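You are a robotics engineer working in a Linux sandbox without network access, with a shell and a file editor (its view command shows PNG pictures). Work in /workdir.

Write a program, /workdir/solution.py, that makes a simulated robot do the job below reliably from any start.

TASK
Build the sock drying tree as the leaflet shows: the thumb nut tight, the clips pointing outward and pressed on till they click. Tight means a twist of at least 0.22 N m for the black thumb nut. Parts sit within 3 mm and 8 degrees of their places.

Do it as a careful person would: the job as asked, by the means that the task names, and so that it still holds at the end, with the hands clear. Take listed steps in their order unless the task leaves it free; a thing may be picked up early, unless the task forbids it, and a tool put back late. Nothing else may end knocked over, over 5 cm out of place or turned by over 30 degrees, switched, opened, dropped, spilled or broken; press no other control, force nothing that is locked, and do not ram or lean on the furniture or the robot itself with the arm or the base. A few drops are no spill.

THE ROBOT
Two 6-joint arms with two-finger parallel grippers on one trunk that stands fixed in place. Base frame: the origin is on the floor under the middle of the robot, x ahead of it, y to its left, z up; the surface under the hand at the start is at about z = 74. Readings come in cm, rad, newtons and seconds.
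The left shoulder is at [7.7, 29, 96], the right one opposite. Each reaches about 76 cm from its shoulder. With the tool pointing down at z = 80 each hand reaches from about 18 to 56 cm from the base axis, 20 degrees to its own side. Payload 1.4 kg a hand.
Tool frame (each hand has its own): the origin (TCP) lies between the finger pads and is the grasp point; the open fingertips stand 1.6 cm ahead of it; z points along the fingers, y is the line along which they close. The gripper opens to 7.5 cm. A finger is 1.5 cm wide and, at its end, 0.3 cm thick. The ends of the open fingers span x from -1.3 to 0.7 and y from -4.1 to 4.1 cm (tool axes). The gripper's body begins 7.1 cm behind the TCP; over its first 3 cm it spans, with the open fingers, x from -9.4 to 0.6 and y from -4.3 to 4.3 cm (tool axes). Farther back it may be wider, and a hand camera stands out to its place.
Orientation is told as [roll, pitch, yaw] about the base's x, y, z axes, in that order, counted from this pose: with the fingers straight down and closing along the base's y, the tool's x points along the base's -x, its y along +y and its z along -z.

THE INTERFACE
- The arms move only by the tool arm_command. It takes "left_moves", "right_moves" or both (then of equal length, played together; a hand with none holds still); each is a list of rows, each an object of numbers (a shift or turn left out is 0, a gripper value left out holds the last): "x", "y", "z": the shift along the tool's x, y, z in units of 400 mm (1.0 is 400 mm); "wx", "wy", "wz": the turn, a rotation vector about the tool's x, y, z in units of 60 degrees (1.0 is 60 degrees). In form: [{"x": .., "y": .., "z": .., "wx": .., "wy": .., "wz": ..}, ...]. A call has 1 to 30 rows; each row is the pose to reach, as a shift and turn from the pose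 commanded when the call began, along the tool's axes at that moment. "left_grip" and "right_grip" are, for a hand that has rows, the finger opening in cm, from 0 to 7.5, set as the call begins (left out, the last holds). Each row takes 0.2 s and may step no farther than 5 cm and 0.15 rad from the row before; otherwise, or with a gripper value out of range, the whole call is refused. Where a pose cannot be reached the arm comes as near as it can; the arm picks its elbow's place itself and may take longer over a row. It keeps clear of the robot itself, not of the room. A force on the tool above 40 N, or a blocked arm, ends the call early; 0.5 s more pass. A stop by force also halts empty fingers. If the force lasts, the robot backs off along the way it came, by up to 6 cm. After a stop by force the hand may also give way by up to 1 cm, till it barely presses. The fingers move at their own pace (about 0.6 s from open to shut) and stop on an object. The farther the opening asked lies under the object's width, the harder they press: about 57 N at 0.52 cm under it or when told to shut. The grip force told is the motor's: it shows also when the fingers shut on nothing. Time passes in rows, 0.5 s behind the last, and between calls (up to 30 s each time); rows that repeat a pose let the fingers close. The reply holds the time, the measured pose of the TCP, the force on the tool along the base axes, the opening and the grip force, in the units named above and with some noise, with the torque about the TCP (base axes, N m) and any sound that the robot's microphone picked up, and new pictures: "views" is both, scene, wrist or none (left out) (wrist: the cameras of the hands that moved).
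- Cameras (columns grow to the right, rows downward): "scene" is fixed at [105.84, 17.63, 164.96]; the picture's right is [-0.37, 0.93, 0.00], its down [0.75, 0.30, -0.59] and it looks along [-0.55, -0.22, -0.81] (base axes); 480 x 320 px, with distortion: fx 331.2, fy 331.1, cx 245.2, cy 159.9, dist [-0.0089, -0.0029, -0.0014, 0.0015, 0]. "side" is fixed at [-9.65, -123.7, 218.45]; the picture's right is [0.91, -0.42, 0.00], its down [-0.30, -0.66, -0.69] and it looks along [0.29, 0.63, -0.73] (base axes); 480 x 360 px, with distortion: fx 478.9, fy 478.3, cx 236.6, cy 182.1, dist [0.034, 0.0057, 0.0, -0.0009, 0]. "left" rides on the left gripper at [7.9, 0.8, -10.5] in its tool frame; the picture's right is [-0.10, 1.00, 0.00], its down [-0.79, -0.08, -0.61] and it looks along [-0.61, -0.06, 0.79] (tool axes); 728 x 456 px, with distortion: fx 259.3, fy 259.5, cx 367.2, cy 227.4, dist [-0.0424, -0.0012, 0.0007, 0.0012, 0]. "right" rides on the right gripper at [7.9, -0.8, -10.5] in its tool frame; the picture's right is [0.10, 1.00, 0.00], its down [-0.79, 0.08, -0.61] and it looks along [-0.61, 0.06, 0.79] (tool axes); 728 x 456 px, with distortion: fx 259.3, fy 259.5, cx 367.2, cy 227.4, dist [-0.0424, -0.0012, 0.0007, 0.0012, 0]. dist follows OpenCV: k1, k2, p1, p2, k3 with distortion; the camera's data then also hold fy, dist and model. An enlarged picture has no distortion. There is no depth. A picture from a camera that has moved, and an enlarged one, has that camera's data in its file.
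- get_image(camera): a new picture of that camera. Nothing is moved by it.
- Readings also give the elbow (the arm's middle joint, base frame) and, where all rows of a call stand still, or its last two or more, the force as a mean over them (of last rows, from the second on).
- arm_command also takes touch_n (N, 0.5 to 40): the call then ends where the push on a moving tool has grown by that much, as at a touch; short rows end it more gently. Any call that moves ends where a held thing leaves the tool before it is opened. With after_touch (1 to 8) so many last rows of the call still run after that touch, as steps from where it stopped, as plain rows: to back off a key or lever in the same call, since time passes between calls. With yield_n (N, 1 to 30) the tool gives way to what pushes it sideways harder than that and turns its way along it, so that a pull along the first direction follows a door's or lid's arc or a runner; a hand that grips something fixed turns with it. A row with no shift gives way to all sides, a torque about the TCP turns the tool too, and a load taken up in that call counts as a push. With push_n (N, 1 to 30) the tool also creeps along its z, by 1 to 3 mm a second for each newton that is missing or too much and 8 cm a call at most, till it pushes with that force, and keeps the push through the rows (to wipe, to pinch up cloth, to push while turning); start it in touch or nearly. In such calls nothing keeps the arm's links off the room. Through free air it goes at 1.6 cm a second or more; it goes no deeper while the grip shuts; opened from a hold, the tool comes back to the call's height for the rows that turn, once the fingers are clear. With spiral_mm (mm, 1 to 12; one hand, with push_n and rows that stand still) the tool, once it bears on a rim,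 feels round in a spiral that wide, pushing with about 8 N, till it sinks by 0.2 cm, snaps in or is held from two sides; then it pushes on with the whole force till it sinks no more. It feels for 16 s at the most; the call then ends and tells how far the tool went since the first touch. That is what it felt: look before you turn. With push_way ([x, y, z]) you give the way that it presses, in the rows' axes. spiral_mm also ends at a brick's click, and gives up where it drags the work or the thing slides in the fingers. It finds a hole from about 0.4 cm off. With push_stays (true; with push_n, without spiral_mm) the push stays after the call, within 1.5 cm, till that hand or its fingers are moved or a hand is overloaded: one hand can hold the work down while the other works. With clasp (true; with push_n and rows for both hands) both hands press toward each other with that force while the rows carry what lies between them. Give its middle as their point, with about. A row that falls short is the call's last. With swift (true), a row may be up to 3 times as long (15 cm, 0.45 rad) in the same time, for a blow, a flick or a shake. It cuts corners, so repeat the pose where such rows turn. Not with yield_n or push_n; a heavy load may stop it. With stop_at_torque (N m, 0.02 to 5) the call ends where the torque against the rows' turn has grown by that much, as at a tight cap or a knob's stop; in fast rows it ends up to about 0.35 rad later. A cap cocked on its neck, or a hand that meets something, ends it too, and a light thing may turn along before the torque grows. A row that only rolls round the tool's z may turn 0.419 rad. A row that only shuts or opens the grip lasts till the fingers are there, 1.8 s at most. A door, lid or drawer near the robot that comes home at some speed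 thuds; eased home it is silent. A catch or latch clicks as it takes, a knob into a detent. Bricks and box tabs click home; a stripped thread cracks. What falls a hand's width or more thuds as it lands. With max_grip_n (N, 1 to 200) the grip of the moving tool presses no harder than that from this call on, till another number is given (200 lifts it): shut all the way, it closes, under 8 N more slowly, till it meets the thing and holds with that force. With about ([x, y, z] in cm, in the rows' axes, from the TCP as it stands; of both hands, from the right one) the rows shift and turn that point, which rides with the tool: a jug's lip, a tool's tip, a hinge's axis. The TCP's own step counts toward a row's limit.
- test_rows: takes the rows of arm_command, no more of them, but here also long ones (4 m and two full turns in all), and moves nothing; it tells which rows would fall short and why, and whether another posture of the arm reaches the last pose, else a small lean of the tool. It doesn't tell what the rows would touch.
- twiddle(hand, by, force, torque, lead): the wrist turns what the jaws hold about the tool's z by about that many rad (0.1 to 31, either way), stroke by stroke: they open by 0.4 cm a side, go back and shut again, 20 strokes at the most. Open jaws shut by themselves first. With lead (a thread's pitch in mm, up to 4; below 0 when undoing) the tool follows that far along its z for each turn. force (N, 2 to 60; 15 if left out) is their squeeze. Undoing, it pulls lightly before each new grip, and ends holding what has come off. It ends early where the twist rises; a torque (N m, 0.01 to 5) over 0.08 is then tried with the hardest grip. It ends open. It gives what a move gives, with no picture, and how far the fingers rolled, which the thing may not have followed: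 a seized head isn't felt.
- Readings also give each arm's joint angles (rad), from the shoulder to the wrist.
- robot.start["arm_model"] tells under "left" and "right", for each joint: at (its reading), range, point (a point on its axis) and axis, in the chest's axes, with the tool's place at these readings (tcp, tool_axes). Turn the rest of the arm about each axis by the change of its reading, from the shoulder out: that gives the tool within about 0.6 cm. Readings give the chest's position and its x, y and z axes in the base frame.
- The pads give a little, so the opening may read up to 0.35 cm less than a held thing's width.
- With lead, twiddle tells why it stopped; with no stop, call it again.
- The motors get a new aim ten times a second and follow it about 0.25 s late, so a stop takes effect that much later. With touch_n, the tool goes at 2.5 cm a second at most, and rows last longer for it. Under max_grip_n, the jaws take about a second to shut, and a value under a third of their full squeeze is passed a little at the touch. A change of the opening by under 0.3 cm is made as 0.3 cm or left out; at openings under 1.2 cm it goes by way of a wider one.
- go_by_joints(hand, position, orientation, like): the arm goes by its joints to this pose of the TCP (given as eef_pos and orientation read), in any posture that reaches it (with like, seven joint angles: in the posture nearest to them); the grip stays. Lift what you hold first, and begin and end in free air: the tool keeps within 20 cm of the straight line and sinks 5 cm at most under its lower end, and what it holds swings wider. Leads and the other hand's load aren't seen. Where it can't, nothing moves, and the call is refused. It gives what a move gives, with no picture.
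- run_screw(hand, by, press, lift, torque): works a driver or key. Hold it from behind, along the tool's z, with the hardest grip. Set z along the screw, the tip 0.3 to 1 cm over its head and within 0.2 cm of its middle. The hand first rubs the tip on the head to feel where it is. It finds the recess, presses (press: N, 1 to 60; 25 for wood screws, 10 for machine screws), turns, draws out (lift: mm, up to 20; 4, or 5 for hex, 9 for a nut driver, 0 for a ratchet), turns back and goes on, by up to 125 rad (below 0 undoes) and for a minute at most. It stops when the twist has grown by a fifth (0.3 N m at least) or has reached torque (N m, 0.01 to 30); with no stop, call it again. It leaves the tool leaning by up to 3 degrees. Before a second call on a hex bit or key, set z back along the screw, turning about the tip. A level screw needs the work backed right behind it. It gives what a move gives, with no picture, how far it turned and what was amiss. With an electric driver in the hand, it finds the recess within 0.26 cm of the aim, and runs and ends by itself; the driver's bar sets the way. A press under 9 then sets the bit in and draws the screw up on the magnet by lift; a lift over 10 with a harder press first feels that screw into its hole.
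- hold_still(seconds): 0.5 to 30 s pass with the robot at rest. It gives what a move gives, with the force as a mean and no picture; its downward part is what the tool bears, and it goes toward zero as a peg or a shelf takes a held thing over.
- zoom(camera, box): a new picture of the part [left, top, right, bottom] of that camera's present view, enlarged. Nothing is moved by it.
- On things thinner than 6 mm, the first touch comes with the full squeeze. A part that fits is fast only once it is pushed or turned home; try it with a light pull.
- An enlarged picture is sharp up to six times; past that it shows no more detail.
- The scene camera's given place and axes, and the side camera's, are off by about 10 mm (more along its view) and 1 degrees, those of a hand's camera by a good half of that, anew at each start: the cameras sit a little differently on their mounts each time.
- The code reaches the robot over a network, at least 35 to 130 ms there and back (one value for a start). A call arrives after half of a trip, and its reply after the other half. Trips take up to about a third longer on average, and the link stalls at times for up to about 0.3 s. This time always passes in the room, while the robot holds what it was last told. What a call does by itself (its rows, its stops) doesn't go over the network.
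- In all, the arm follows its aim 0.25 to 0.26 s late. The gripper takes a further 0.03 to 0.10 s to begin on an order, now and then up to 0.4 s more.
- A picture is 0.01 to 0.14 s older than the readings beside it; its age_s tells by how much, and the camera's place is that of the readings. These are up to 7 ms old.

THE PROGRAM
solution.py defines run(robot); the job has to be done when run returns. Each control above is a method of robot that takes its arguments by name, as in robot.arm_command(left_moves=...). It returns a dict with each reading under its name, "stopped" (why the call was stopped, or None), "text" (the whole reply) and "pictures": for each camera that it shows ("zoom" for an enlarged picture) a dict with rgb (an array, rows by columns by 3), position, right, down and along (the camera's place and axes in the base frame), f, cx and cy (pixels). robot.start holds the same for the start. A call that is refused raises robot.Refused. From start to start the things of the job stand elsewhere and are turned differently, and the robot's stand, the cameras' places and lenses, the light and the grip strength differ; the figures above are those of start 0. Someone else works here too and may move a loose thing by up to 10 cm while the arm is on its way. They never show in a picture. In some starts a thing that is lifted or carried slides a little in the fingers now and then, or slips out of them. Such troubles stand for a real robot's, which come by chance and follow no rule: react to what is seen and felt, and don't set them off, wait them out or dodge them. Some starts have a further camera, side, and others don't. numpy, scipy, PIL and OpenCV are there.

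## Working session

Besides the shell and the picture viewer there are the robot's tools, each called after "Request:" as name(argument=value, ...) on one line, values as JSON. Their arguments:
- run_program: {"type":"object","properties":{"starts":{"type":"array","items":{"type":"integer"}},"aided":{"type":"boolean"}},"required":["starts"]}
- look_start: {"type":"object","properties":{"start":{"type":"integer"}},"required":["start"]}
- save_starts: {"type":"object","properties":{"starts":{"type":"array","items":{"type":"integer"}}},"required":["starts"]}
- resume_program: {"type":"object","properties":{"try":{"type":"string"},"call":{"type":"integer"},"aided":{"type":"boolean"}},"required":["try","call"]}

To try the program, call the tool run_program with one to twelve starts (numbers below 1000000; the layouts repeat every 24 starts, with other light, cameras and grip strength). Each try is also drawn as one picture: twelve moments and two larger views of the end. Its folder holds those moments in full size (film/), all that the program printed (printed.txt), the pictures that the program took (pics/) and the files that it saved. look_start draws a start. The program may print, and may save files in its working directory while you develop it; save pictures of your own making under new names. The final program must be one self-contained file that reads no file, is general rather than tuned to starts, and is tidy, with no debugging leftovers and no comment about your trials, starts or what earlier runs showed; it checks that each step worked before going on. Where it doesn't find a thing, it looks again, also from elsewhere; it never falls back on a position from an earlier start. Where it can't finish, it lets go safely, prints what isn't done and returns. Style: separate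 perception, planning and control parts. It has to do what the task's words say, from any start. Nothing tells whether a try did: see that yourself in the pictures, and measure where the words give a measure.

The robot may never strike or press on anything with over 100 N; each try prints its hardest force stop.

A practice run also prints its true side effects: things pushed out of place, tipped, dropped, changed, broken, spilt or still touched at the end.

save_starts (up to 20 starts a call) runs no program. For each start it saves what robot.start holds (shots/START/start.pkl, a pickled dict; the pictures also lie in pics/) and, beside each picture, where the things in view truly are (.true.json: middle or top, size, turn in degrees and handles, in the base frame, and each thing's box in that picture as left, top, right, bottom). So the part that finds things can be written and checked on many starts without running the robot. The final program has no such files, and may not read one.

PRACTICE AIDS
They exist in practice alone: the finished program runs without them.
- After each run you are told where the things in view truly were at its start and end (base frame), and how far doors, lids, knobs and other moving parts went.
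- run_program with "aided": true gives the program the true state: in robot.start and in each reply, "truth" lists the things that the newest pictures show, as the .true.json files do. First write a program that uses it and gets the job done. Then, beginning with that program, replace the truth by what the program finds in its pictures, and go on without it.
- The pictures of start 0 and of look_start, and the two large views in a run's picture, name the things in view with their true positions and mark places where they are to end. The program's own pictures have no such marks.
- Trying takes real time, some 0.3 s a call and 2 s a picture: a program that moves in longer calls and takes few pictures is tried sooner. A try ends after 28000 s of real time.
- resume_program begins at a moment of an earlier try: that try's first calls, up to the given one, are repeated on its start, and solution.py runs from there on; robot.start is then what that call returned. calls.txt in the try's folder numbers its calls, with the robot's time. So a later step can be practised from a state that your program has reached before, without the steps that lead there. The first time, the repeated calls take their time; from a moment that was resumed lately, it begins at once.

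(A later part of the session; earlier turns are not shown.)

```bash
cd /workdir && sed -n 1420,1830p solution.py
```

```text
    def for_laying(cls, held):
        """Sets a held part down as nearly upright as the hand can above the table; given in the frame of its resting place."""
        kind, balls, found = held.kind, hand_balls(held.width, 1), []
        leans = itertools.product(range(-35, 56, 5), (0, -20, 20, -40, 40, -58, 58))
        for tool in [inverse(held.place)] + [tool_pose((0, 0, 0), 0, pitch * DEG, roll * DEG) for pitch, roll in leans]:
            part = tool @ held.place
            middle, lowest = apply(part, kind.middle), apply(part, np.vstack(kind.shape.corners))[:, 2].min()
            floor = min(lowest, (apply(tool, balls[:, :3])[:, 2] - balls[:, 3]).min() - 0.1)
            found.append(cls(inverse(laid_flat(kind, part, floor)) @ tool, held.width, min(OPEN, held.width + 1.5 - 0.8 * abs(tool[2, 1])),
                             tilt_of(part) / DEG + 30 * (middle[2] - floor - kind.middle[2]), margin=-0.15))
        return min(found, key=lambda grasp: grasp.cost)

    @cached_property
    def closed(self):
        """The tool in the part's frame once the fingers have turned it."""
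        return turned_about(self.tool, (0, 0, PAD), -self.skew * UP)


@dataclass
class Pick:
    hand: "Hand"
    thing: Thing
    grasp: Grasp
    cost: float


def pinch(at, lowest, yaw, pitch, roll=0.0):
    """The tool pose with the pads at a point seen from above and the fingertips at a height."""
    tool = tool_pose((0, 0, 0), yaw, pitch, roll)
    tips = apply(tool, [(x, 0, FINGER_TIP) for x in (-FINGER_FRONT, FINGER_FRONT)])
    pad = apply(tool, (0, 0, PAD))
    return shifted(tool, (at[0] - pad[0], at[1] - pad[1], lowest - tips[:, 2].min()))


@lru_cache
def grasps_of(kind):
    pitches, yaws, flips = np.arange(-35, 56, 5), np.arange(0, 360, 15) * DEG, (0, math.pi)

    def effort(pitch):
        return ((pitch - 3) / 18) ** 2

    if kind.slender:
        spots, ends, lowest, width = ((3.7, 4.7), (1.6, 6.6), 0.35, 1.16) if kind is ARM else ((1.15,), (1.15, 3.2), 0.25, 1.25)
        found = [Grasp(pinch((x, 0), lowest, flip, pitch * DEG), width, 3.0, effort(pitch) + flip / 4 + 0.1 * k)
                 for k, x in enumerate(spots) for flip in flips for pitch in pitches if -10 <= pitch <= 30]
        return found + [Grasp(pinch((x, 0), 0.25 if max(abs(skew), pitch) <= 50 else 0.45, flip + skew * DEG, pitch * DEG), width, 3 + (skew / 32.5) ** 2,
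                              effort(pitch) + abs(skew) / 8 + 6 * (abs(skew) > 60) + abs(x - kind.middle[0]) / 2, False, skew=skew * DEG)
                        for x in (kind.middle[0], *ends) for skew in (-68, -55, -40, -20, 0, 20, 40, 55, 68) for flip in flips for pitch in pitches]
    if kind is HUB:
        yaws = yaws[2::4]       # on the flats of its sleeve
    lowest, width, steepest, rise = {STAND: (10.3, 1.57, -1, 9.0), DRIP: (1.2, 2.98, -1, 4.0), HUB: (2.25, 1.8, 25, 4.0),
                                     CLAMP: (0.72, 3.0, 25, 3.5), NUT: (0.55, 3.35, 0, 3.5)}[kind]
    found = [Grasp(pinch((0, 0), lowest, yaw, pitch * DEG), width, width + 2.2, effort(pitch), 0 <= pitch <= steepest, rise)
             for yaw in yaws for pitch in pitches]
    found += [Grasp(pinch((0, 0), max(lowest, 1.3), yaw, 58 * DEG), width, width + 2.2, effort(58) + 3, False, rise) for yaw in yaws]
    if kind is DRIP:
        found += [Grasp(upright((0, 0, 0), yaw) @ pinch((0, sign * 5.87), 0.6, 0, pitch * DEG), 0.27, 2.4, 2 * effort(pitch))
                  for yaw in yaws for sign in (1, -1) for pitch in pitches if -5 <= pitch <= 20]
    return found


@lru_cache
def toppled_grasps(kind):
    """Grasps on a part that lies on its side or back. Those from which it can be laid down more upright cost less."""
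    if kind.slender:
        middle = np.array([kind.middle[0], 0, kind.height / 2])
        return [Grasp(pose(middle, (roll * DEG, 0, 0)) @ pinch((share * kind.length, 0), 0, flip, pitch * DEG), 1.25, 3.0,
                      abs(pitch) / 5 + 3 * abs(share), False)
                for roll in (90, 180, 270) for share in (-0.2, 0, 0.2) for flip in (0, math.pi) for pitch in range(-30, 41, 10)]
    height, width = {NUT: (1.2, 3.35), CLAMP: (0.2, 5.6)}.get(kind, (0, 0))
    return [Grasp(tool_pose(height * UP, yaw * DEG, pitch * DEG) @ pose((0, 0, -PAD)), width, min(OPEN, width + 2.2), abs(pitch) / 5, False)
            for yaw in range(0, 360, 15) for pitch in range(-175, 181, 5) if width]


class Planner:
    TRAVEL_MARGIN, RELEASE = 2.0, 0.8
    SITE_AHEAD = 35.6           # leaves room for a hand between the tree and the robot
    CANOPY = {STAND: 1.0, DRIP: 1.0, HUB: 1.0, ARM: 11.8, CLAMP: 11.8, NUT: 11.8, CLIP: 16.0}  # tree's radius at that step

    def __init__(self, world, hands):
        self.world, self.hands = world, hands
        self.site = None        # the stand's place to be, while it is not yet there
        self.setbacks = []      # hands and tool poses at which a step has failed since the last part was mounted
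        self.random = np.random.default_rng(0)

    def obstacles(self, hand, without=()):
        blocks = BODY + [block(pose((14, -42 * hand.side, 0)), 89, 140, 0, 22, 17)]
        if self.world.table is None:
            return blocks + [block(pose((60, 0, 0)), 0, TABLE + STUD_TOP, 0, 40, 90), block(pose((80, 0, 0)), 0, 106, 0, 20, 90)]
        return blocks + leaflet_blocks(self.world.table.leaflet) + self.world.blocks(without)

    def future_tree(self, kind):
        if self.site is None:
            return []
        return STAND.blocks(self.site) + [block(self.site, POST_TOP, POST_TOP + 2.5, self.CANOPY[kind])]

    def corridor(self):
        """The strip of table over which the stand will slide."""
        if self.site is None:
            return []
        start, end = self.world.loose(STAND)[0].place[:3, 3], self.site[:3, 3]
        return [block(upright((start + end) / 2, math.atan2(*(end - start)[1::-1])), 0, 5, 8.0, apart(start, end) / 2)]

    @staticmethod
    def clearance(tools, balls, blocks):
        """For each tool pose, the least room between the balls and the blocks or the table."""
        centres = balls[:, :3] @ tools[:, :3, :3].swapaxes(1, 2) + tools[:, None, :3, 3]
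        room = np.minimum(distances(centres, blocks).min(-1), centres[..., 2] - TABLE + 0.15)
        return (room - balls[:, 3]).min(-1)

    @staticmethod
    def balls(hand, opening, held=None):
        balls = hand_balls(round(opening, 1), hand.side)
        return np.vstack([balls, np.c_[apply(held.place, held.kind.probes), np.zeros(len(held.kind.probes))]]) if held else balls

    def strain(self, hand, tools, reserve=0.08):
        """Grows as the postures for these poses come near the arm's limits; infinite beyond them."""
        q = self.world.readings(hand.name, tools, exact=False)
        room = np.minimum(q - JOINT_LOW, JOINT_HIGH - q)
        cost = (np.maximum(0.4 - room, 0) ** 2).sum(-1) * 20 + 0.2 * q[..., 5] ** 2
        return np.where((room > reserve).all(-1), cost, np.inf)

    def _line_strain(self, hand, tools, rise):
        """The strain on the way up from each of the poses. Poses like those of setbacks count for more, or are barred."""
        failed = sum((np.linalg.norm(tools[..., :2, 3] - tool[:2, 3], axis=-1) < 2.5) & ((tools * tool)[..., :3, :3].sum((-1, -2)) > 2.93)
                     for name, tool in self.setbacks if name == hand.name)
        strain = np.maximum(self.strain(hand, tools), self.strain(hand, shifted(tools, np.multiply.outer(rise, UP))))
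        return strain + np.where(failed < 2, 1.5 * failed, np.inf)

    def _line_room(self, hand, tool, rise, opening, blocks, fingers=True):
        tools = np.array([shifted(tool, height * UP) for height in np.linspace(0, rise, 2 + int(rise / 1.5))])
        balls = self.balls(hand, opening)
        return self.clearance(tools, balls if fingers else balls[balls[:, 3] > 0], blocks).min()

    def still_free(self, pick):
        hand, grasp, tool = pick.hand, pick.grasp, pick.thing.place @ pick.grasp.tool
        room = self._line_room(hand, tool, grasp.rise, grasp.opening, self.obstacles(hand, [pick.thing]))
        return self.strain(hand, tool, 0.03) < np.inf and room > grasp.margin - 0.3

    def has_room(self, hand, tool):
        """Whether the open hand can go to this pose."""
        return self.strain(hand, tool) < np.inf and self._line_room(hand, tool, 0, OPEN, self.obstacles(hand)) > self.TRAVEL_MARGIN

    def picks(self, hand, place, grasps, blocks):
        """The strain of each of the grasps that can be had on a part at a place."""
        strains = self._line_strain(hand, place @ np.array([grasp.tool for grasp in grasps]), [grasp.rise for grasp in grasps])
        return {grasp: strain for grasp, strain in zip(grasps, strains)
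                if strain < np.inf and self._line_room(hand, place @ grasp.tool, grasp.rise, grasp.opening, blocks) > grasp.margin}

    def best_seat(self, hand, seats, grasp, blocks):
        """The least straining seat, with that strain, that a part held in this way can be put on."""
        rise = seats[0].gates[0] + 1.0
        strains = self._line_strain(hand, np.array([seat.place for seat in seats]) @ grasp.tool, rise)
        for k in np.argsort(strains)[:6]:
            if strains[k] < np.inf and self._line_room(hand, seats[k].place @ grasp.tool, rise, grasp.width + self.RELEASE, blocks) > grasp.margin:
                return seats[k], strains[k]
        return None, np.inf

    def tree_obstacles(self, hand, kind):
        """What the hand has to keep clear of while it mounts a part."""
        return self.obstacles(hand, self.world.mounted({CLIP: ARM, NUT: CLAMP}.get(kind)))

    def mountings(self, kind):
        """For each hand, the grasps with which it can mount the part, each with the strain of that."""
        grasps, found = [grasp for grasp in grasps_of(kind) if grasp.exact], {}
        seats = self.world.free_seats(kind)
        for hand in self.hands:
            blocks = self.tree_obstacles(hand, kind)
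            strains = {grasp: self.best_seat(hand, seats, grasp, blocks)[1] if seats else 0.0 for grasp in grasps}
            found[hand] = {grasp: strain for grasp, strain in strains.items() if strain < np.inf}
        return found

    def direct(self, things, mountings):
        """The best way to take one of the things straight to a seat."""
        found = [Pick(hand, thing, grasp, strain + 2 * options[grasp] + 2 * grasp.cost)
                 for hand, options in mountings.items() if options for thing in things
                 for grasp, strain in self.picks(hand, thing.place, list(options), self.obstacles(hand, [thing])).items()]
        return min(found, key=lambda pick: pick.cost, default=None)

    def rescue(self, thing):
        """The least bad way to take a part that lies askew or hemmed in; the fingers may brush its neighbours."""
        grasps, found = grasps_of(thing.kind) if tilt_of(thing.place) < 45 * DEG else toppled_grasps(thing.kind), []
        for hand, grasp in itertools.product(self.hands, grasps):
            tool = thing.place @ grasp.tool
            if tool[2, 2] < -0.55 and (strain := self._line_strain(hand, tool, grasp.rise)) < np.inf:
                found.append(Pick(hand, thing, grasp, strain + grasp.cost + 5 * abs(tool[2, 1]) + 5 * (1 + tool[2, 2])))
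        blocks, best = {hand: self.obstacles(hand, [thing]) for hand in self.hands}, None
        for pick, narrower in itertools.product(found, (0, 0.8)):
            hand, grasp = pick.hand, replace(pick.grasp, opening=pick.grasp.opening - narrower * (not pick.grasp.skew))
            line_room = partial(self._line_room, hand, thing.place @ grasp.tool, grasp.rise, grasp.opening, blocks[hand])
            room = min(grasp.margin, line_room())
            cost = pick.cost + 3 * narrower - 15 * room
            if room > -0.7 and (best is None or cost < best.cost) and line_room(fingers=False) > grasp.margin:
                best = Pick(hand, thing, replace(grasp, margin=room), cost)
        return best

    def in_the_path(self, thing):
        return thing.kind is not STAND and distances(apply(thing.place, thing.kind.probes), self.corridor()).min() < 1.5

    def in_the_way(self, thing):
        """Whether a part lies in the stand's path, or out of reach once the tree stands."""
        if self.in_the_path(thing):
            return True
        gone = [thing] + self.world.loose(STAND)
        for hand in self.hands:
            picks = self.picks(hand, thing.place, grasps_of(thing.kind), self.obstacles(hand, gone) + self.future_tree(thing.kind))
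            if sum(strain + grasp.cost < 5 for grasp, strain in picks.items()) >= 3:
                return False
        return apart(thing.middle, self.site[:3, 3]) < 32

    def free_places(self, kind, without):
        """Places on the table with room for a part."""
        yaws = np.arange(0, 360, 20) * DEG
        spots = np.array([(x, y, TABLE) for x in np.arange(24, 62, 3.0) for y in np.arange(-66, 67, 3.0)])
        turns = np.array([upright((0, 0, 0), yaw) @ pose((-kind.middle[0], 0, 0)) for yaw in yaws])
        places = shifted(np.tile(turns, (len(spots), 1, 1)), np.repeat(spots, len(turns), 0))
        outline = kind.probes[ConvexHull(kind.probes[:, :2]).vertices]
        points = np.vstack([outline, kind.middle]) @ places[:, :3, :3].swapaxes(1, 2) + places[:, None, :3, 3]
        room = distances(points, self.obstacles(self.hands[0], without) + self.corridor()).min((1, 2))
        room = np.minimum(room, self.world.table.from_edge(points).min(1) - 0.5)
        return places[room > 2.8], room[room > 2.8]

    def staging(self, thing, mountings):
        """The best way to take a part so as to lay it down where it can be taken for mounting."""
        picks = []
        for hand in self.hands:
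            strains = self.picks(hand, thing.place, grasps_of(thing.kind), self.obstacles(hand, [thing]))
            picks += sorted((Pick(hand, thing, grasp, strain + grasp.cost) for grasp, strain in strains.items()), key=lambda pick: pick.cost)[:12]
        return self.resting_place(thing, picks, mountings)[0]

    def resting_place(self, thing, picks, mountings=None):
        """The best of the picks for laying the part down, and the place for that: one that serves the mountings."""
        kind, ways = thing.kind, []
        places, room = self.free_places(kind, [thing])
        blocks = {hand: self.obstacles(hand, [thing]) for hand in self.hands}
        onward = np.maximum(5 - room, 0) * 0.5 + (self._onward_costs(kind, places, mountings) if mountings else 0)
        onward += np.linalg.norm(places[:, :2, 3] - thing.place[:2, 3], axis=1) / 25
        for pick in picks:
            costs = pick.cost + self._line_strain(pick.hand, places @ pick.grasp.closed, pick.grasp.rise) + onward
            ways += [(costs[k], pick, k) for k in np.argsort(costs)[:400] if costs[k] < np.inf]

        @lru_cache(maxsize=None)
        def serves(k):
            return not mountings or any(self.picks(hand, places[k], list(options), blocks[hand] + self.future_tree(kind))
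                                        for hand, options in mountings.items() if options)

        for cost, pick, k in sorted(ways, key=lambda way: way[0]):
            hand, grasp = pick.hand, pick.grasp
            if self._line_room(hand, places[k] @ grasp.closed, grasp.rise, grasp.opening, blocks[hand]) > grasp.margin and serves(k):
                return Pick(hand, thing, grasp, cost), places[k]
        return None, None

    def _onward_costs(self, kind, places, mountings):
        costs = np.full(len(places), np.inf)
        for hand, options in mountings.items():
            for grasp in sorted(options, key=lambda each: each.cost + options[each])[:40]:
                costs = np.minimum(costs, self.strain(hand, places @ grasp.tool) + grasp.cost + options[grasp])
        tree = self.world.mounted(STAND)[0].place if self.site is None else self.site
        middles = places[:, :3, :3] @ kind.middle + places[:, :3, 3]
        return costs + np.maximum(self.CANOPY[kind] + 13 - np.linalg.norm(middles[:, :2] - tree[:2, 3], axis=1), 0)

    def choose_site(self, nut):
        """A place for the stand: as near the middle, for both hands to reach the tree, as lets the hand on the nut's side turn it."""
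        hand = min(self.hands, key=lambda each: apart(shoulder(each.side), nut.middle))
        for aside in range(3, 15):
            site = np.array([self.SITE_AHEAD, aside * hand.side, TABLE])
            site[0] += max(0, 7.5 - self.world.table.from_edge(site))
            bearing = math.atan2(*(site - shoulder(hand.side))[1::-1])
            if self.strain(hand, tool_pose(site + 1.5 * heading(bearing) + (STUD_TOP + 1) * UP, bearing)) < np.inf:
                break
        return upright(site)

    def drag(self, stand):
        """How to take the stand by its post, and the place as near to its site as that hand can slide it."""
        way = self.site[:3, 3] - stand.place[:3, 3]
        for share in (1, 0.75, 0.5, 0.3):
            goals = np.array([shifted(stand.place @ upright((0, 0, 0), yaw * DEG), share * way) for yaw in range(-40, 41, 10)])
            found = []
            for hand in self.hands:
                blocks = self.obstacles(hand, [stand])
                for grasp, strain in self.picks(hand, stand.place, grasps_of(STAND), self.obstacles(hand)).items():
                    costs = strain + 0.3 * grasp.cost + self._line_strain(hand, goals @ grasp.tool, grasp.rise) + np.abs(np.linspace(-1, 1, 9))
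                    if costs.min() < np.inf and self._line_room(hand, goals[costs.argmin()] @ grasp.tool, grasp.rise, grasp.opening, blocks) > 0:
                        found.append((Pick(hand, stand, grasp, costs.min()), goals[costs.argmin()]))
            if found:
                return min(found, key=lambda each: each[0].cost)
        return None, None

    def lookouts(self, point, hands, distances):
        """Hands and tool poses, the best first and all from different sides, that show a point between the open fingers."""
        found = []
        for hand in hands:
            bearing = math.atan2(*(point - shoulder(hand.side))[1::-1])
            tools = np.array([tool_pose(point, bearing + yaw * DEG, pitch * DEG) @ pose((0, 0, -distance))
                              for yaw in range(-90, 91, 15) for pitch in (0, 10, 20, 30, 45) for distance in distances])
            costs = self.strain(hand, tools) + np.linalg.norm(tools[:, :3, 3] - point, axis=1) / 10 + 3 * (1 + tools[:, 2, 2])
            costs[self.clearance(tools, self.balls(hand, OPEN), self.obstacles(hand)) < self.TRAVEL_MARGIN] = np.inf
            found += [(cost, hand, tool) for cost, tool in zip(costs, tools) if cost < np.inf]
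        chosen = []
        for _, hand, tool in sorted(found, key=lambda each: each[0]):
            if all(tool[:3, 1] @ other[:3, 1] < math.cos(25 * DEG) for _, other in chosen):
                chosen.append((hand, tool))
        return chosen

    def ground_under(self, point):
        """Where something that falls from this point would land first: in the tree or on the table."""
        hubs = [hub for hub in self.world.mounted(HUB) if apart(hub.middle, point) < 10 and point[2] > hub.middle[2] - 2]
        return np.array([*point[:2], hubs[0].middle[2] + 2 if hubs else TABLE])

    def stroke(self, nut):
        """The hand that can turn the nut farthest in one go, its grasp at the start of that, and the angle."""
        grasps, axis, found = [grasp for grasp in grasps_of(NUT) if grasp.exact], upright(nut.place[:3, 3]), []
        angles = np.arange(0, 230, 10) * DEG
        turned = np.array([axis @ upright((0, 0, 0), -angle) for angle in angles])
        for hand in self.hands:
            blocks = self.obstacles(hand, [nut, nut.seat.anchor])
            for grasp in self.picks(hand, axis, grasps, blocks):
                tools = turned @ grasp.tool
                free = (self.strain(hand, tools) < 3) & (self.clearance(tools, self.balls(hand, grasp.opening), blocks) > 0.3)
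                found.append((hand, grasp, angles[max(np.cumprod(free).sum() - 1, 0)]))
        return max(found, key=lambda each: each[2], default=(None, None, 0))

    def way_out(self, hand, least=0.0):
        """The pose straight above the tool at which the hand and its load are clear, as far as the arm reaches."""
        heights = np.arange(0, 20, 0.5)
        tools = shifted(np.tile(hand.tool, (len(heights), 1, 1)), heights[:, None] * UP)
        count = 1 + np.cumprod(self.strain(hand, tools[1:], 0.0) < np.inf).sum()
        room = self.clearance(tools, self.balls(hand, hand.width, hand.held), self.obstacles(hand))
        return tools[(np.minimum(room, 1.5) + 2 * np.minimum(heights, least) - 0.01 * heights)[:count].argmax()]

    def depth_below(self, hand):
        """How far the hand can sink before it or its load meets something."""
        depths = np.arange(0, 30, 0.25)
        tools = shifted(np.tile(hand.tool, (len(depths), 1, 1)), -depths[:, None] * UP)
        free = self.clearance(tools, self.balls(hand, hand.width, hand.held), self.obstacles(hand)) > 0.2
        return depths[np.argmin(free & np.isfinite(self.world.readings(hand.name, tools, exact=False)).all(1))]

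    def viewpoint(self, hand, eyes, entry, seat):
        """A tool pose near the entry from which the seat and what it is on show well past the hand and its load."""
        tools = np.array([shifted(entry, entry[:3, :2] @ (back, aside) * (1, 1, 0) + up * UP) for back in (-3, 0, 3, 6)
                          for aside in (-13, -8, -4, 0, 4, 8, 13) for up in (0.5, 3)])
        room = self.clearance(tools, self.balls(hand, hand.width, hand.held), self.obstacles(hand))
        body = apply(seat.anchor.place, seat.anchor.kind.probes)
        surround = apply(seat.place, [2 * heading(angle * DEG) for angle in range(0, 360, 45)])

        def worth(tool):
            lens, blockers = eyes.lens(hand, tool), eyes.blockers(hand, seat.anchor, tool)
            shown = [(lens.shows(lens.pixels(points)) & lens.unhidden(points, blockers)).mean() for points in (body, surround)]
            return shown[0] + 0.4 * shown[1] - 0.03 * norm(tool[:3, 3] - entry[:3, 3])

        return max(tools[(self.strain(hand, tools) < np.inf) & (room > 1.0)], key=worth, default=entry)

    def route(self, hand, goal):
        """Postures from where the hand is to the goal posture, with as much room to spare as can be had."""
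        return next((way for share in (1, 0.6, 0.35) if (way := self._route(hand, goal, share * self.TRAVEL_MARGIN))), None)

    def _route(self, hand, goal, margin):
        balls, blocks = self.balls(hand, max(hand.width, hand.opening), hand.held), np.array(self.obstacles(hand))
        tools_at = partial(self.world.tool, hand.name, joint_errors=self.world.joint_errors(hand.name, hand.q))
        ends = np.array([hand.q, goal])
        end_tools = tools_at(ends)
        end_room = self.clearance(end_tools, balls, blocks)

        def free(postures):
            tools = tools_at(postures)
            gone = np.linalg.norm(tools[:, None, :3, 3] - end_tools[:, :3, 3], axis=-1)
            return self.clearance(tools, balls, blocks) > np.minimum(margin, (end_room + 0.1 * margin * gone - 0.15).min(1))

        def open_between(a, b):
            return free(np.linspace(a, b, 3 + int(np.abs(b - a) @ (45, 45, 30, 25, 20, 12) / 1.5))).all()

        if open_between(*ends):
            return list(ends)
        lifted = self.world.readings(hand.name, np.array([shifted(tool, h * UP) for tool in end_tools for h in (2, 5, 9, 14, 19)]), False)
        for scatter, count in ((0.2, 120), (0.35, 200), (0.5, 300)):
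            noise = self.random.normal(0, scatter, (count, 6)) * (0.8, 1, 1, 0.6, 0.2, 0.8) - (0, 0.6 * scatter, 0, 0, 0, 0)
            noise[:, 3] -= noise[:, 1] + noise[:, 2]
            nodes = np.vstack([lifted, ends[0] + self.random.uniform(-0.1, 1.1, (count, 1)) * (ends[1] - ends[0]) + noise])
            nodes = nodes[((nodes > JOINT_LOW + 0.06) & (nodes < JOINT_HIGH - 0.06)).all(1)]
            nodes = np.vstack([ends, nodes[free(nodes)]])
            way = self._shortest(nodes, forward(nodes, hand.side), open_between)
            if way:
                return way
        return None

    @staticmethod
    def _shortest(nodes, tools, open_between):
        """From the first node to the second; a link is only checked once the shortest way runs over it."""
        marks = np.c_[tools[:, :3, 3], 12 * tools[:, :3, 2], 6 * tools[:, :3, 0]]
        lengths, checked = np.linalg.norm(marks[:, None] - marks, axis=-1) + 1, set()
        for _ in range(500):
            before = dijkstra(lengths, indices=0, return_predecessors=True)[1]
            way = [1]
            while way[-1] > 0:
                way.append(before[way[-1]])
            if way[-1] < 0:
                return None
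            for a, b in zip(way, way[1:]):
                if (a, b) not in checked and not open_between(nodes[a], nodes[b]):
                    lengths[a, b] = lengths[b, a] = np.inf
                    break
                checked.add((a, b))
            else:
                return list(nodes[way[::-1]])
        return None


# ======================================================================================
# Control: one arm with its gripper
# ======================================================================================
```

```bash
cd /workdir && sed -n 1830,2005p solution.py; grep -n '^# [A-Z]' solution.py; awk 'length>140{print FILENAME": "FNR": "length}' src/*.py | head -30
```

```text
class Trouble(Exception):
    """A step went wrong in a way that another try may mend."""

    def __init__(self, message, lost_near=None):
        super().__init__(message)
        self.lost_near = lost_near


@dataclass
class Held:
    kind: Kind
    width: float
    expected: np.ndarray    # its place in the tool frame, as it was taken or first measured
    place: np.ndarray       # and as last seen
    measured: bool = False


class Hand:
    """Moves the true tool pose.

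    The joints are soft and stick: each trails its aim by its friction and by a bias that is learnt. For fine
    moves the aim is shaken, less and less, which leaves the joints in the middle of their friction's range.
    """

    SHAKE = np.array([10, 27, -22, 15, -12, 12]) * 1e-3

    def __init__(self, robot, world, name):
        self.robot, self.world, self.name, self.side = robot, world, name, SIDES[name]
        self.held, self.q, self.heard = None, posture(self.read_tool(robot.start, name), self.side), ""
        self.given_mount = world.mounts[name]
        self._note(robot.start)
        self.aim, self.opening, self.aim_known = self.q.copy(), self.width, True
        self.bias = np.zeros(6)

    @staticmethod
    def read_tool(reply, name):
        return pose(reply[name + "_eef_pos"], Rotation.from_euler("xyz", reply[name + "_orientation"]).as_rotvec()) @ FINGERS_DOWN

    @property
    def tool(self):
        return self.world.tool(self.name, self.q)

    @property
    def load(self):
        """The place of the held part."""
        return self.tool @ self.held.place

    def _note_tool(self, reading):
        q = posture(reading, self.side)
        if np.isfinite(q).all():
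            self.world.arm_moved(self.name, np.abs(q - self.q).max())
            self.q = q

    def note_camera(self, reading):
        self._note_tool(reading @ inverse(self.given_mount))

    def _note(self, reply):
        self._note_tool(self.read_tool(reply, self.name))
        self.width = reply[self.name + "_grip_width"]
        self.force, self.torque = np.array(reply[self.name + "_force"]), np.array(reply[self.name + "_torque"])
        self.heard += "".join(line for line in reply["text"].splitlines() if line.startswith("heard"))

    def _call(self, control, **arguments):
        try:
            reply = control(**arguments)
        except self.robot.Refused as refusal:
            raise Trouble(f"the {self.name} arm refused a move: {refusal}") from refusal
        self._note(reply)
        return reply

    def _send(self, aims, opening):
        """Plays a list of aims, with rows added where they lie too far apart."""
        rows, last, options = [], self.aim, {}
        for aim in aims:
            step = between(forward(last, self.side), forward(aim, self.side))
            rows += list(np.linspace(last, aim, 2 + int(max(norm(step[:3]) / 4.2, norm(step[3:]) / 0.135)))[1:])
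            last = aim
        if opening is not None:
            self.opening = options[self.name + "_grip"] = float(opening)
        for first in range(0, len(rows), 30):
            chunk = np.clip(rows[first:first + 30], JOINT_LOW - (0, 0, 0.1, 0, 0, 0), JOINT_HIGH)
            steps = inverse(forward(self.aim, self.side)) @ forward(chunk, self.side)
            moves = [dict(zip(("x", "y", "z", "wx", "wy", "wz"), np.r_[T[:3, 3] / 40, turn_of(T) / (60 * DEG)].tolist())) for T in steps]
            reply = self._call(self.robot.arm_command, **{self.name + "_moves": moves}, **options)
            self.aim = chunk[-1]
            stop = reply["stopped"] or "out of reach" * ("out of reach" in reply["text"])
            if stop:
                self.aim, self.aim_known = self.q.copy(), False
            if self.held and ("left the tool" in stop or self.width < 0.4 * self.held.width - 0.02):
                name, point, self.held = self.held.kind.name, apply(self.load, self.held.kind.middle), None
                raise Trouble(f"the {name} slipped out of the {self.name} hand", point)
            if stop:
                raise Trouble(f"the {self.name} arm was stopped: {stop}")

    def readings_for(self, tool):
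        q = self.world.readings(self.name, tool)
        if not np.isfinite(q).all():
            raise Trouble(f"the {self.name} arm can't reach a pose")
        return q

    def _push_offset(self, q, force):
        """The part of the aim that makes the tool push with a force."""
        return jacobian(q, self.side, forward(q, self.side)[:3, 3])[:3].T @ force / 100 / STIFFNESS

    def follow(self, postures, opening=None, force=None, learn=0.25, shake=None):
        """Takes the readings through the postures, pushing with a force if one is given."""
        aims, passed, sense = [], self.q, np.zeros(6)
        for k, q in enumerate(postures):
            moving = np.abs(q - passed) > 2e-3
            sense, passed = np.where(moving, np.sign(q - passed), sense), np.where(moving, q, passed)
            aim = q + self.bias + (sense * FRICTION_LAG if shake is None else (-1) ** k * shake[k] * self.SHAKE)
            aims.append(aim if force is None else aim + self._push_offset(q, force))
        self._send(aims, opening)
        if force is None and self.aim_known:
            self.bias += learn * np.clip(postures[-1] - self.q, -0.015, 0.015)

    def travel(self, corners, opening=None):
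        pace, postures = 2.2 if self.held else 3.4, []
        for a, b in zip(corners, corners[1:]):
            step = between(forward(a, self.side), forward(b, self.side))
            postures += list(np.linspace(a, b, 2 + int(max(norm(step[:3]) / pace, norm(step[3:]) / 0.11)))[1:])
        before = postures[-2] if len(postures) > 1 else corners[0]
        self.follow(postures[:-1] + [before + share * (postures[-1] - before) for share in (0.6, 0.9, 1)], opening)

    def glide(self, goal, pace=0.5, start=None, **options):
        """Takes the tool along a straight line."""
        start = self.tool if start is None else start
        step = between(start, goal)
        count = 1 + int(max(norm(step[:3]) / pace, norm(step[3:]) / 0.08))
        self.follow([self.readings_for(nudged(start, step * k / count)) for k in range(1, count + 1)], **options)

    def ease(self, goal, start=None, rows=28, **options):
        """A short and exact straight move."""
        start = self.tool if start is None else start
        step, shares = between(start, goal), np.linspace(0, 1, rows)
        postures = [self.readings_for(nudged(start, step * min(1, share / 0.65))) for share in shares]
        self.follow(postures, shake=np.r_[np.linspace(1, 0.12, rows - 1), 0], **options)

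    def swing(self, axis, hold, first, last, **options):
        """Takes the tool, whose pose is given in an upright frame, round that frame's axis from one angle to another."""
        angles = np.linspace(first, last, 2 + int(abs(last - first) / 0.131))[1:]
        self.follow([self.readings_for(axis @ upright((0, 0, 0), angle) @ hold) for angle in angles], **options)

    def settle(self, goal, point, tolerance):
        """Brings a point of the tool to its place in the goal pose."""
        bias = self.bias.copy()
        for _ in range(4):
            self.ease(goal, learn=0.6)
            miss = apply(goal, point) - apply(self.tool, point)
            if norm(miss * (1, 1, 0.5)) < tolerance:
                break
            if norm(miss) > 0.4 and norm(self.force) > 8:
                self.bias = bias
                raise Trouble(f"the {self.name} hand has met something")

    def grip(self, opening):
        """Opens or shuts the fingers with the arm slack where it is."""
        rows = 2 + int(abs(opening - self.width) / 2.5)
        self._send([self.q + self.bias] * rows, opening)

    def reset_aim(self):
        """A stop of either arm leaves the aim unknown; this sets it anew. The hand must be in free air."""
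        tool = forward(self.q, self.side)
        angles = Rotation.from_matrix((tool @ FINGERS_DOWN)[:3, :3]).as_euler("xyz")
        aim = self.q.copy()
        self._call(self.robot.go_by_joints, hand=self.name, position=tool[:3, 3].tolist(), orientation=angles.tolist())
        self.aim, self.aim_known = aim, True


# ======================================================================================
# The job
# ======================================================================================

class Job:
    PARKED = (35, 22, 100, 0, 10)                                                   # bearing, radius, height, yaw, pitch
18:# Geometry
240:# The parts of the kit. Each has its origin at the foot of its bore, with z up.
422:# For each part: what it goes on, its possible places there, and the heights above such a place at which its bore meets something
441:# The robot's build: kinematics, and the hand's shape for seeing and for keeping clear
555:# Perception: pictures, colours, and the fit of a shape's edges to a picture
1401:# Planning: grasps, places to put things down, and ways that keep clear
1828:# Control: one arm with its gripper
2001:# The job
src/g_eyes.py: 81: 180
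src/h_plan.py: 66: 154
src/h_plan.py: 68: 148
src/h_plan.py: 175: 147
src/h_plan.py: 248: 146
src/h_plan.py: 302: 143
src/h_plan.py: 303: 145
src/j_job.py: 135: 154
src/j_job.py: 200: 144
```

```bash
cd /workdir && s(){ awk -v a=$2 -v b=$3 '$1>=a && $1<=b' runs/034_start$1/dbg/log.txt | grep -E '## (offset|mount|stuck|grasp|gripped|TROUBLE)' | cut -c1-130; echo; }; s 114 738 775; s 114 826 855; s 129 965 997; s 110 400 435; s 114 1040 1096
```

```text
 738 ## grasp clip right [ 26.42 -50.24  74.6 ] cost 1.203 pitch 5.0 skew 0.0
 746 ## gripped 1.21 of 1.25
 748 ## mount clip right [27.9  -3.62 87.01] 138.48
 759 ## offset [0.06 0.06 1.32] [0.54 0.23 0.23]
 762 ## offset [-0.17 -0.02  0.37] [-0.31  0.45 -0.1 ]
 765 ## offset [-0.03 -0.01  0.37] [-0.4   0.02 -0.1 ]
 768 ## offset [-0.03 -0.01  0.31] [-0.36  0.15 -0.13]
 771 ## offset [-0.03 -0.02  0.31] [-0.47  0.17 -0.08]
 774 ## offset [-0.   -0.    0.27] [0.05 0.13 0.15]
 774 ## TROUBLE the clip doesn't go all the way down ['build', 'advance', 'mount', 'lower_home']

 826 ## gripped 1.21 of 1.25
 828 ## mount clip right [28.08 -3.45 87.01] 137.416
 839 ## offset [0.07 0.06 1.35] [0.69 0.34 0.24]
 842 ## offset [-0.02 -0.01  0.31] [-0.26  0.2  -0.21]
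 845 ## offset [-0.02 -0.02  0.31] [-0.47  0.26 -0.17]
 848 ## offset [-0.03 -0.02  0.27] [-0.23  0.21 -0.12]
 851 ## offset [-0.04 -0.02  0.26] [-0.31  0.29 -0.17]
 854 ## offset [-0.05 -0.01  0.26] [-0.16  0.26 -0.03]
 854 ## TROUBLE the clip doesn't go all the way down ['build', 'advance', 'mount', 'lower_home']

 970 ## gripped 1.15 of 1.25
 972 ## mount clip right [40.19  7.44 87.28] 83.53
 981 ## offset [-0.02  0.15  1.46] [0.15 0.17 0.64]
 984 ## offset [-0.19 -0.05  0.47] [-0.19  0.49 -0.48]
 987 ## offset [-0.24 -0.03  0.42] [-0.26 -0.09 -0.41]
 990 ## offset [-0.18  0.04  0.35] [-0.09  0.58 -0.38]
 993 ## offset [-0.21  0.02  0.34] [-0.03  0.43 -0.29]
 996 ## offset [-0.22  0.02  0.35] [-0.16  0.34 -0.44]
 996 ## TROUBLE the clip doesn't go all the way down ['build', 'advance', 'mount', 'lower_home']

 406 ## gripped 1.09 of 1.16
 408 ## mount arm left [34.45 -4.72 86.8 ] -137.339
 419 ## offset [-0.05 -0.09  1.75] [0.47 0.39 0.24]
 422 ## offset [-0.48  0.06  0.71] [-1.72  1.43  0.97]
 425 ## offset [-0.46  0.03  0.64] [-0.91  0.82 -0.3 ]
 428 ## offset [-0.48  0.01  0.66] [0.06 1.35 0.01]
 431 ## offset [-0.46  0.02  0.66] [ 0.3   1.55 -0.01]
 434 ## offset [-0.35  0.02  0.67] [ 0.42  1.38 -0.17]
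 434 ## TROUBLE the arm doesn't go all the way down ['build', 'advance', 'mount', 'lower_home']

1045 ## offset [0.08 0.02 1.25] [ 0.02  0.3  -0.92]
1048 ## offset [ 0.   -0.06  0.89] [-0.07 -0.43  0.37]
1048 ## stuck 0.942 -0.056 [0.02 0.08 0.  ]
1052 ## offset [ 0.04 -0.08  1.51] [-0.25  0.13 -0.61]
1055 ## offset [0.05 0.09 0.88] [-0.42 -0.1   0.62]
1055 ## stuck 0.942 -0.061 [ 0.03 -0.02  0.  ]
1059 ## offset [ 0.08 -0.17  1.47] [-0.3  -0.05 -0.71]
1062 ## offset [-0.49  0.03  1.29] [-1.07  2.04 -0.91]
1062 ## stuck 0.942 0.347 [-0.03 -0.27  0.  ]
1067 ## offset [-0.36 -0.05  1.49] [-0.32  0.07 -0.62]
1070 ## offset [-0.24 -0.13  1.22] [-0.88 -0.79 -0.09]
1070 ## stuck 0.942 0.283 [-0.19 -0.41  0.  ]
1076 ## offset [-0.47  0.03  1.31] [-0.16  0.   -0.24]
1079 ## offset [-0.51  0.06  1.26] [-0.38 -0.41  0.04]
1079 ## stuck 0.942 0.317 [-0.   -0.43  0.  ]
1083 ## offset [-0.34 -0.    1.48] [-0.04  0.23  0.36]
1086 ## offset [-0.4  -0.11  1.24] [-0.24 -0.5  -0.08]
1086 ## stuck 0.942 0.297 [-0.12 -0.29  0.  ]
1092 ## offset [-0.38  0.08  1.38] [-0.24  0.01  0.51]
1095 ## offset [-0.29 -0.04  1.23] [-0.21 -0.41 -0.04]
1095 ## stuck 0.942 0.283 [-0.14 -0.47  0.  ]
1095 ## TROUBLE the clip doesn't go on ['build', 'advance', 'mount', 'pass_gate']
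```

```bash
cd /workdir && cat dev/press.py | head -30; python3 dev/press.py 034 | cut -c1-200
```

```text
import re,glob,sys
for p in sys.argv[1:]:
  for f in sorted(glob.glob(f'/workdir/runs/{p}*/dbg/log.txt')):
    out=[];cur=None
    for l in open(f):
        if '## mount clip' in l: cur=[]; F=None
        if cur is None: continue
        m=re.search(r'## offset \[(.*?)\]',l)
        if m and float(m[1].split()[2])<1.1: cur.append('%d'%round(100*float(m[1].split()[2])))
        m=re.search(r'## press (\d+)',l)
        if m: F=m[1]
        if '## confirm' in l or 'TROUBLE' in l: out.append(','.join(cur)+f'/{F}N'+'!'*('TROUBLE' in l)); cur=None
    if out: print(f[14:26],*out)
034_start100 18,15/16N 62,-9,-9/12N 16,2/16N 11,11/12N 4,3/20N 8,10/16N
034_start104 -2,-6/14N 4,4/16N 8,5/16N -1,2/16N 9,9/14N 26,4/14N
034_start109 5,1/18N 18,17/16N 15,17/16N 10,3/18N 8,6/16N 12,7/14N
034_start110 5,4/14N 69,-2,-1/16N 8,-3/18N 8,4/16N 17,19/14N 20,15/14N
034_start111 7,4/14N 2,-7/14N -2,-3/18N 54,-20,-18/22N 4,1/14N -5,-5/16N
034_start114 37,37,31,31,27/NoneN! 22,20/14N 31,31,27,26,26/NoneN! 10,7/16N -6,-10/18N 9,9/14N 2,-1/18N 90,89,88/NoneN! 10,10/16N
034_start115 2,0/16N 17,5/14N -3,-7/16N 60,-9,-15/20N 13,13/14N 6,-4/16N
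034_start118 10,5/16N 22,20/16N 15,11/12N 14,13/14N 65,-4,-11/16N 3,9/18N
034_start123 31,22/16N 90,17,14/14N 90,21,16/14N 8,4/14N 17,26,12/14N 16,18/16N
034_start125 10,12/14N 10,10/16N 16,13/16N 11,8/14N 15,6/16N 16,15/14N
034_start129 24,25/18N 28,27,23/12N 47,42,35,34,35/NoneN! 88,15,15/16N 71,3,-2/20N 11,17/10N 15,9/14N
034_start140 -5,-5/18N 3,2/12N 1,-4/18N 6,-4/18N -9,-12/16N 5,5/12N
```

```bash
cd /workdir && awk '$1>=748 && $1<=766' runs/034_start114/dbg/log.txt | cut -c1-190; echo; awk '$1>=1034 && $1<=1063' runs/034_start114/dbg/log.txt | grep -v -E ' (move|ease) ' | cut -c1-190
```

```text
 748 fit 274 held clip OK seen 16.8 out 0.99 det 0.99 col 0.94 at [ 24.74 -48.78  77.87] yaw -41.6 tilt 0.9 d [-0.24 -0.36 -0.42] [ 0.25  0.34 -0.26]
 748 ## mount clip right [27.9  -3.62 87.01] 138.48
 750 move r [27.11 -2.7  92.56] miss [ 0.7  0.2 -8.8  0.7 -0.4  1. ] F [-0.8 -1.  -0.5] T [ 0.04  0.04 -0.04] w 1.21
 751 fit 275 hub OK seen 24.3 out 1.00 det 1.00 col 1.00 at [ 35.85 -10.65  86.02] yaw -102.6 tilt 1.1 d [ 1.85 -0.75  0.03] [-0.56 -0.98  0.99]
 752 fit 276 arm OK seen 23.4 out 0.96 det 0.94 col 1.00 at [34.41 -9.26 86.57] yaw 138.3 tilt 0.8 d [ 0.54  0.46 -0.05] [-0.14  0.5  -1.21]
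 753 fit 277 held clip OK seen 16.8 out 0.99 det 0.98 col 1.00 at [27.9  -3.42 90.58] yaw 138.4 tilt 0.5 d [-0.52 -0.11 -0.1 ] [0.27 0.15 0.12]
 754 move r [27.23 -2.65 91.07] miss [ 1.9  2.5 -7.9  4.5  1.4 -1. ] F [ 0.  -0.3  0. ] T [ 0.04  0.01 -0.02] w 1.21
 755 move r [27.28 -2.74 90.75] miss [-0.3 -2.7 -3.9  1.8  0.2 -1.5] F [0.5 0.8 1.2] T [-0.01  0.02  0.02] w 1.21
 756 ease r [27.29 -2.61 90.19] miss [ 1.2  8.  -8.1 -0.5  1.1  2.3] F [-0.1  0.1  0.1] T [ 0.01  0.01 -0.02] w 1.21
 756 settle [-0.68 -1.96  0.78] [-0.05 -0.02  0.07]
 757 ease r [27.23 -2.82 90.19] miss [ 0.1  4.2 -2.   2.1 -0.7 -2.1] F [0.8 0.5 0.5] T [-0.03  0.03 -0.01] w 1.21
 757 settle [-0.05  0.22  0.75] [ 0.25 -0.11 -0.13]
 758 fit 278 arm OK seen 17.9 out 0.91 det 0.92 col 0.99 at [34.55 -9.33 86.61] yaw 138.1 tilt 1.1 d [ 1.86 -0.32  0.32] [-0.1  -0.24 -0.2 ]
 759 fit 279 held clip OK seen 16.8 out 1.00 det 0.99 col 0.98 at [28.02 -3.61 88.19] yaw 138.3 tilt 1.4 d [-0.54 -0.14 -0.17] [0.04 0.01 0.16]
 759 ## offset [0.06 0.06 1.32] [0.54 0.23 0.23]
 760 ease r [27.33 -2.84 89.24] miss [-1.1 -7.  -7.1  9.9  1.1 -1.9] F [-0.9  0.   1.9] T [0.05 0.04 0.01] w 1.21
 761 fit 280 arm OK seen 16.0 out 0.96 det 0.92 col 0.98 at [34.43 -9.21 86.6 ] yaw 138.1 tilt 0.8 d [0.2  0.98 0.22] [0.09 0.05 0.07]
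 762 fit 281 held clip OK seen 16.1 out 0.99 det 0.99 col 0.98 at [28.22 -3.68 87.27] yaw 138.0 tilt 1.2 d [-0.47 -0.17 -0.06] [ 0.05 -0.04  0.17]
 762 ## offset [-0.17 -0.02  0.37] [-0.31  0.45 -0.1 ]
 763 ease r [27.3  -2.87 89.2 ] miss [-1.  -9.2 -2.8  6.7 -1.5 -0.8] F [-0.9 -1.5  2.5] T [0.09 0.05 0.  ] w 1.21
 764 fit 282 arm OK seen 16.0 out 0.93 det 0.93 col 0.98 at [34.5  -9.32 86.59] yaw 138.1 tilt 1.0 d [ 0.87 -0.24  0.07] [-0.15 -0.07  0.02]
 765 fit 283 held clip OK seen 16.8 out 0.99 det 0.99 col 0.98 at [28.15 -3.62 87.25] yaw 138.0 tilt 0.9 d [-0.52 -0.12 -0.16] [0.11 0.02 0.17]
 765 ## offset [-0.03 -0.01  0.37] [-0.4   0.02 -0.1 ]
 766 ease r [27.22 -2.79 89.2 ] miss [  2.1 -10.6  -2.    5.4   0.8   0.7] F [-1.1 -1.2  4.5] T [0.09 0.08 0.  ] w 1.21

1034 settle [-0.05  0.83  1.15] [-0.05 -0.17  0.22]
1035 fit 394 arm OK seen 14.6 out 0.96 det 0.91 col 0.89 at [36.29 -8.73 86.67] yaw 76.7 tilt 0.5 d [ 0.38  0.1  -0.35] [-0.2   0.11 -0.13]
1036 fit 395 held clip OK seen 16.9 out 0.62 det 0.58 col 0.86 at [38.16 -0.55 88.35] yaw 76.4 tilt 0.3 d [-0.18  0.51  0.31] [-0.14 -0.17 -0.7 ]
1036 fit 396 held swung clip OK seen 16.2 out 0.67 det 0.61 col 0.85 at [38.16 -0.55 88.37] yaw 76.0 tilt 1.1 d [ 0.   -0.06  0.03] [-0.32 -1.09 -0.49]
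1036 ## offset [-0.13  0.05  1.31] [ 0.15 -0.3  -0.21]
1038 fit 397 arm OK seen 12.5 out 1.00 det 0.97 col 0.85 at [36.29 -8.75 86.65] yaw 76.3 tilt 0.8 d [ 0.34 -0.08 -0.42] [-0.3   0.13 -0.34]
1039 fit 398 held clip OK seen 17.0 out 0.63 det 0.58 col 0.73 at [38.32 -0.33 87.9 ] yaw 77.3 tilt 0.7 d [-0.1  0.8  0.5] [-0.41 -0.05 -0.03]
1039 fit 399 held swung clip OK seen 16.5 out 0.67 det 0.60 col 0.83 at [38.34 -0.28 87.86] yaw 76.4 tilt 1.5 d [ 0.29  0.84 -0.22] [-0.36 -0.93 -0.21]
1039 ## offset [0.12 0.01 0.9 ] [-0.53 -0.22  1.02]
1039 ## stuck 0.942 -0.04 [0.01 0.06 0.  ]
1041 settle [-0.41 -1.38 -2.09] [-0.13  0.29 -0.01]
1042 settle [0.94 0.9  0.55] [ 0.15 -0.27 -0.13]
1043 settle [ 0.35 -0.65  1.01] [ 0.05 -0.15  0.02]
1044 fit 400 arm OK seen 15.6 out 0.99 det 0.95 col 0.93 at [36.32 -8.7  86.69] yaw 76.5 tilt 0.6 d [0.58 0.3  0.06] [-0.03 -0.06  0.16]
1045 fit 401 held clip OK seen 16.7 out 0.60 det 0.56 col 0.88 at [38.29 -0.34 88.27] yaw 75.5 tilt 0.9 d [-0.11  0.74  0.55] [-0.42 -0.17 -0.65]
1045 fit 402 held swung clip OK seen 16.3 out 0.66 det 0.58 col 0.90 at [38.23 -0.54 88.44] yaw 75.2 tilt 1.9 d [-0.6  -2.05  1.73] [-1.   -0.03 -0.94]
1045 ## offset [0.08 0.02 1.25] [ 0.02  0.3  -0.92]
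1047 fit 403 arm OK seen 11.8 out 0.96 det 0.96 col 0.89 at [36.29 -8.71 86.65] yaw 76.1 tilt 0.8 d [ 0.13  0.19 -0.28] [-0.19 -0.   -0.33]
1048 fit 404 held clip OK seen 17.4 out 0.65 det 0.59 col 0.86 at [38.39 -0.45 87.88] yaw 76.5 tilt 0.4 d [-0.13  0.66  0.42] [-0.21  0.24 -0.41]
1048 fit 405 held swung clip OK seen 16.0 out 0.71 det 0.62 col 0.87 at [38.33 -0.65 88.06] yaw 75.6 tilt 1.8 d [-0.61 -2.11  1.69] [-1.16 -0.25 -0.62]
1048 ## offset [ 0.   -0.06  0.89] [-0.07 -0.43  0.37]
1048 ## stuck 0.942 -0.056 [0.02 0.08 0.  ]
1050 settle [-0.15  0.29 -1.46] [-0.11  0.08  0.03]
1051 fit 406 arm OK seen 16.9 out 0.99 det 0.97 col 0.94 at [36.29 -8.68 86.69] yaw 76.4 tilt 0.6 d [0.12 0.33 0.17] [ 0.07 -0.1   0.32]
1052 fit 407 held clip OK seen 17.3 out 0.62 det 0.61 col 0.89 at [38.38 -0.39 88.53] yaw 75.8 tilt 0.8 d [-0.13  0.6   0.36] [-0.2   0.02 -0.58]
1052 fit 408 held swung clip OK seen 16.9 out 0.68 det 0.61 col 0.86 at [38.27 -0.73 88.82] yaw 75.2 tilt 2.6 d [-1.05 -3.39  2.88] [-1.71  0.34 -0.78]
1052 ## offset [ 0.04 -0.08  1.51] [-0.25  0.13 -0.61]
1054 fit 409 arm OK seen 12.4 out 1.00 det 0.97 col 0.86 at [36.32 -8.73 86.64] yaw 75.7 tilt 0.9 d [ 0.45 -0.21 -0.39] [-0.26  0.11 -0.72]
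1055 fit 410 held clip OK seen 17.6 out 0.66 det 0.60 col 0.82 at [38.37 -0.43 87.85] yaw 76.2 tilt 0.9 d [-0.69  0.18 -0.04] [-0.65  0.38 -0.31]
1055 fit 411 held swung clip OK seen 16.5 out 0.71 det 0.62 col 0.85 at [38.3  -0.66 88.18] yaw 75.1 tilt 2.7 d [-1.27 -2.72  2.97] [-2.13 -0.31 -0.81]
1055 ## offset [0.05 0.09 0.88] [-0.42 -0.1   0.62]
1055 ## stuck 0.942 -0.061 [ 0.03 -0.02  0.  ]
1057 settle [-0.03 -0.28 -0.83] [ 0.16  0.09 -0.18]
1058 fit 412 arm OK seen 16.3 out 1.00 det 0.99 col 0.95 at [36.31 -8.71 86.68] yaw 76.1 tilt 0.7 d [0.28 0.03 0.06] [ 0.   -0.08  0.44]
1059 fit 413 held clip OK seen 17.2 out 0.61 det 0.55 col 0.86 at [38.52 -0.39 88.47] yaw 75.4 tilt 0.8 d [-0.11  0.6   0.39] [-0.31  0.06 -0.61]
1059 fit 414 held swung clip OK seen 16.4 out 0.69 det 0.59 col 0.88 at [38.43 -0.69 88.71] yaw 74.7 tilt 2.2 d [-0.37 -2.5   2.85] [-1.09 -0.35 -1.  ]
1059 ## offset [ 0.08 -0.17  1.47] [-0.3  -0.05 -0.71]
1061 fit 415 arm OK seen 11.2 out 1.00 det 0.98 col 0.86 at [36.28 -8.7  86.64] yaw 75.7 tilt 0.9 d [-0.14  0.1  -0.34] [-0.19  0.07 -0.42]
1062 fit 416 held clip OK seen 17.0 out 0.63 det 0.59 col 0.84 at [38.32 -0.57 87.83] yaw 75.7 tilt 0.7 d [-0.46  0.16  0.01] [-0.2   0.55 -0.58]
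1062 fit 417 held swung clip OK seen 16.6 out 0.73 det 0.64 col 0.86 at [38.25 -0.9  88.25] yaw 74.8 tilt 3.2 d [-1.1  -3.83  3.78] [-2.46 -0.25 -0.9 ]
1062 ## offset [-0.49  0.03  1.29] [-1.07  2.04 -0.91]
1062 ## stuck 0.942 0.347 [-0.03 -0.27  0.  ]
```

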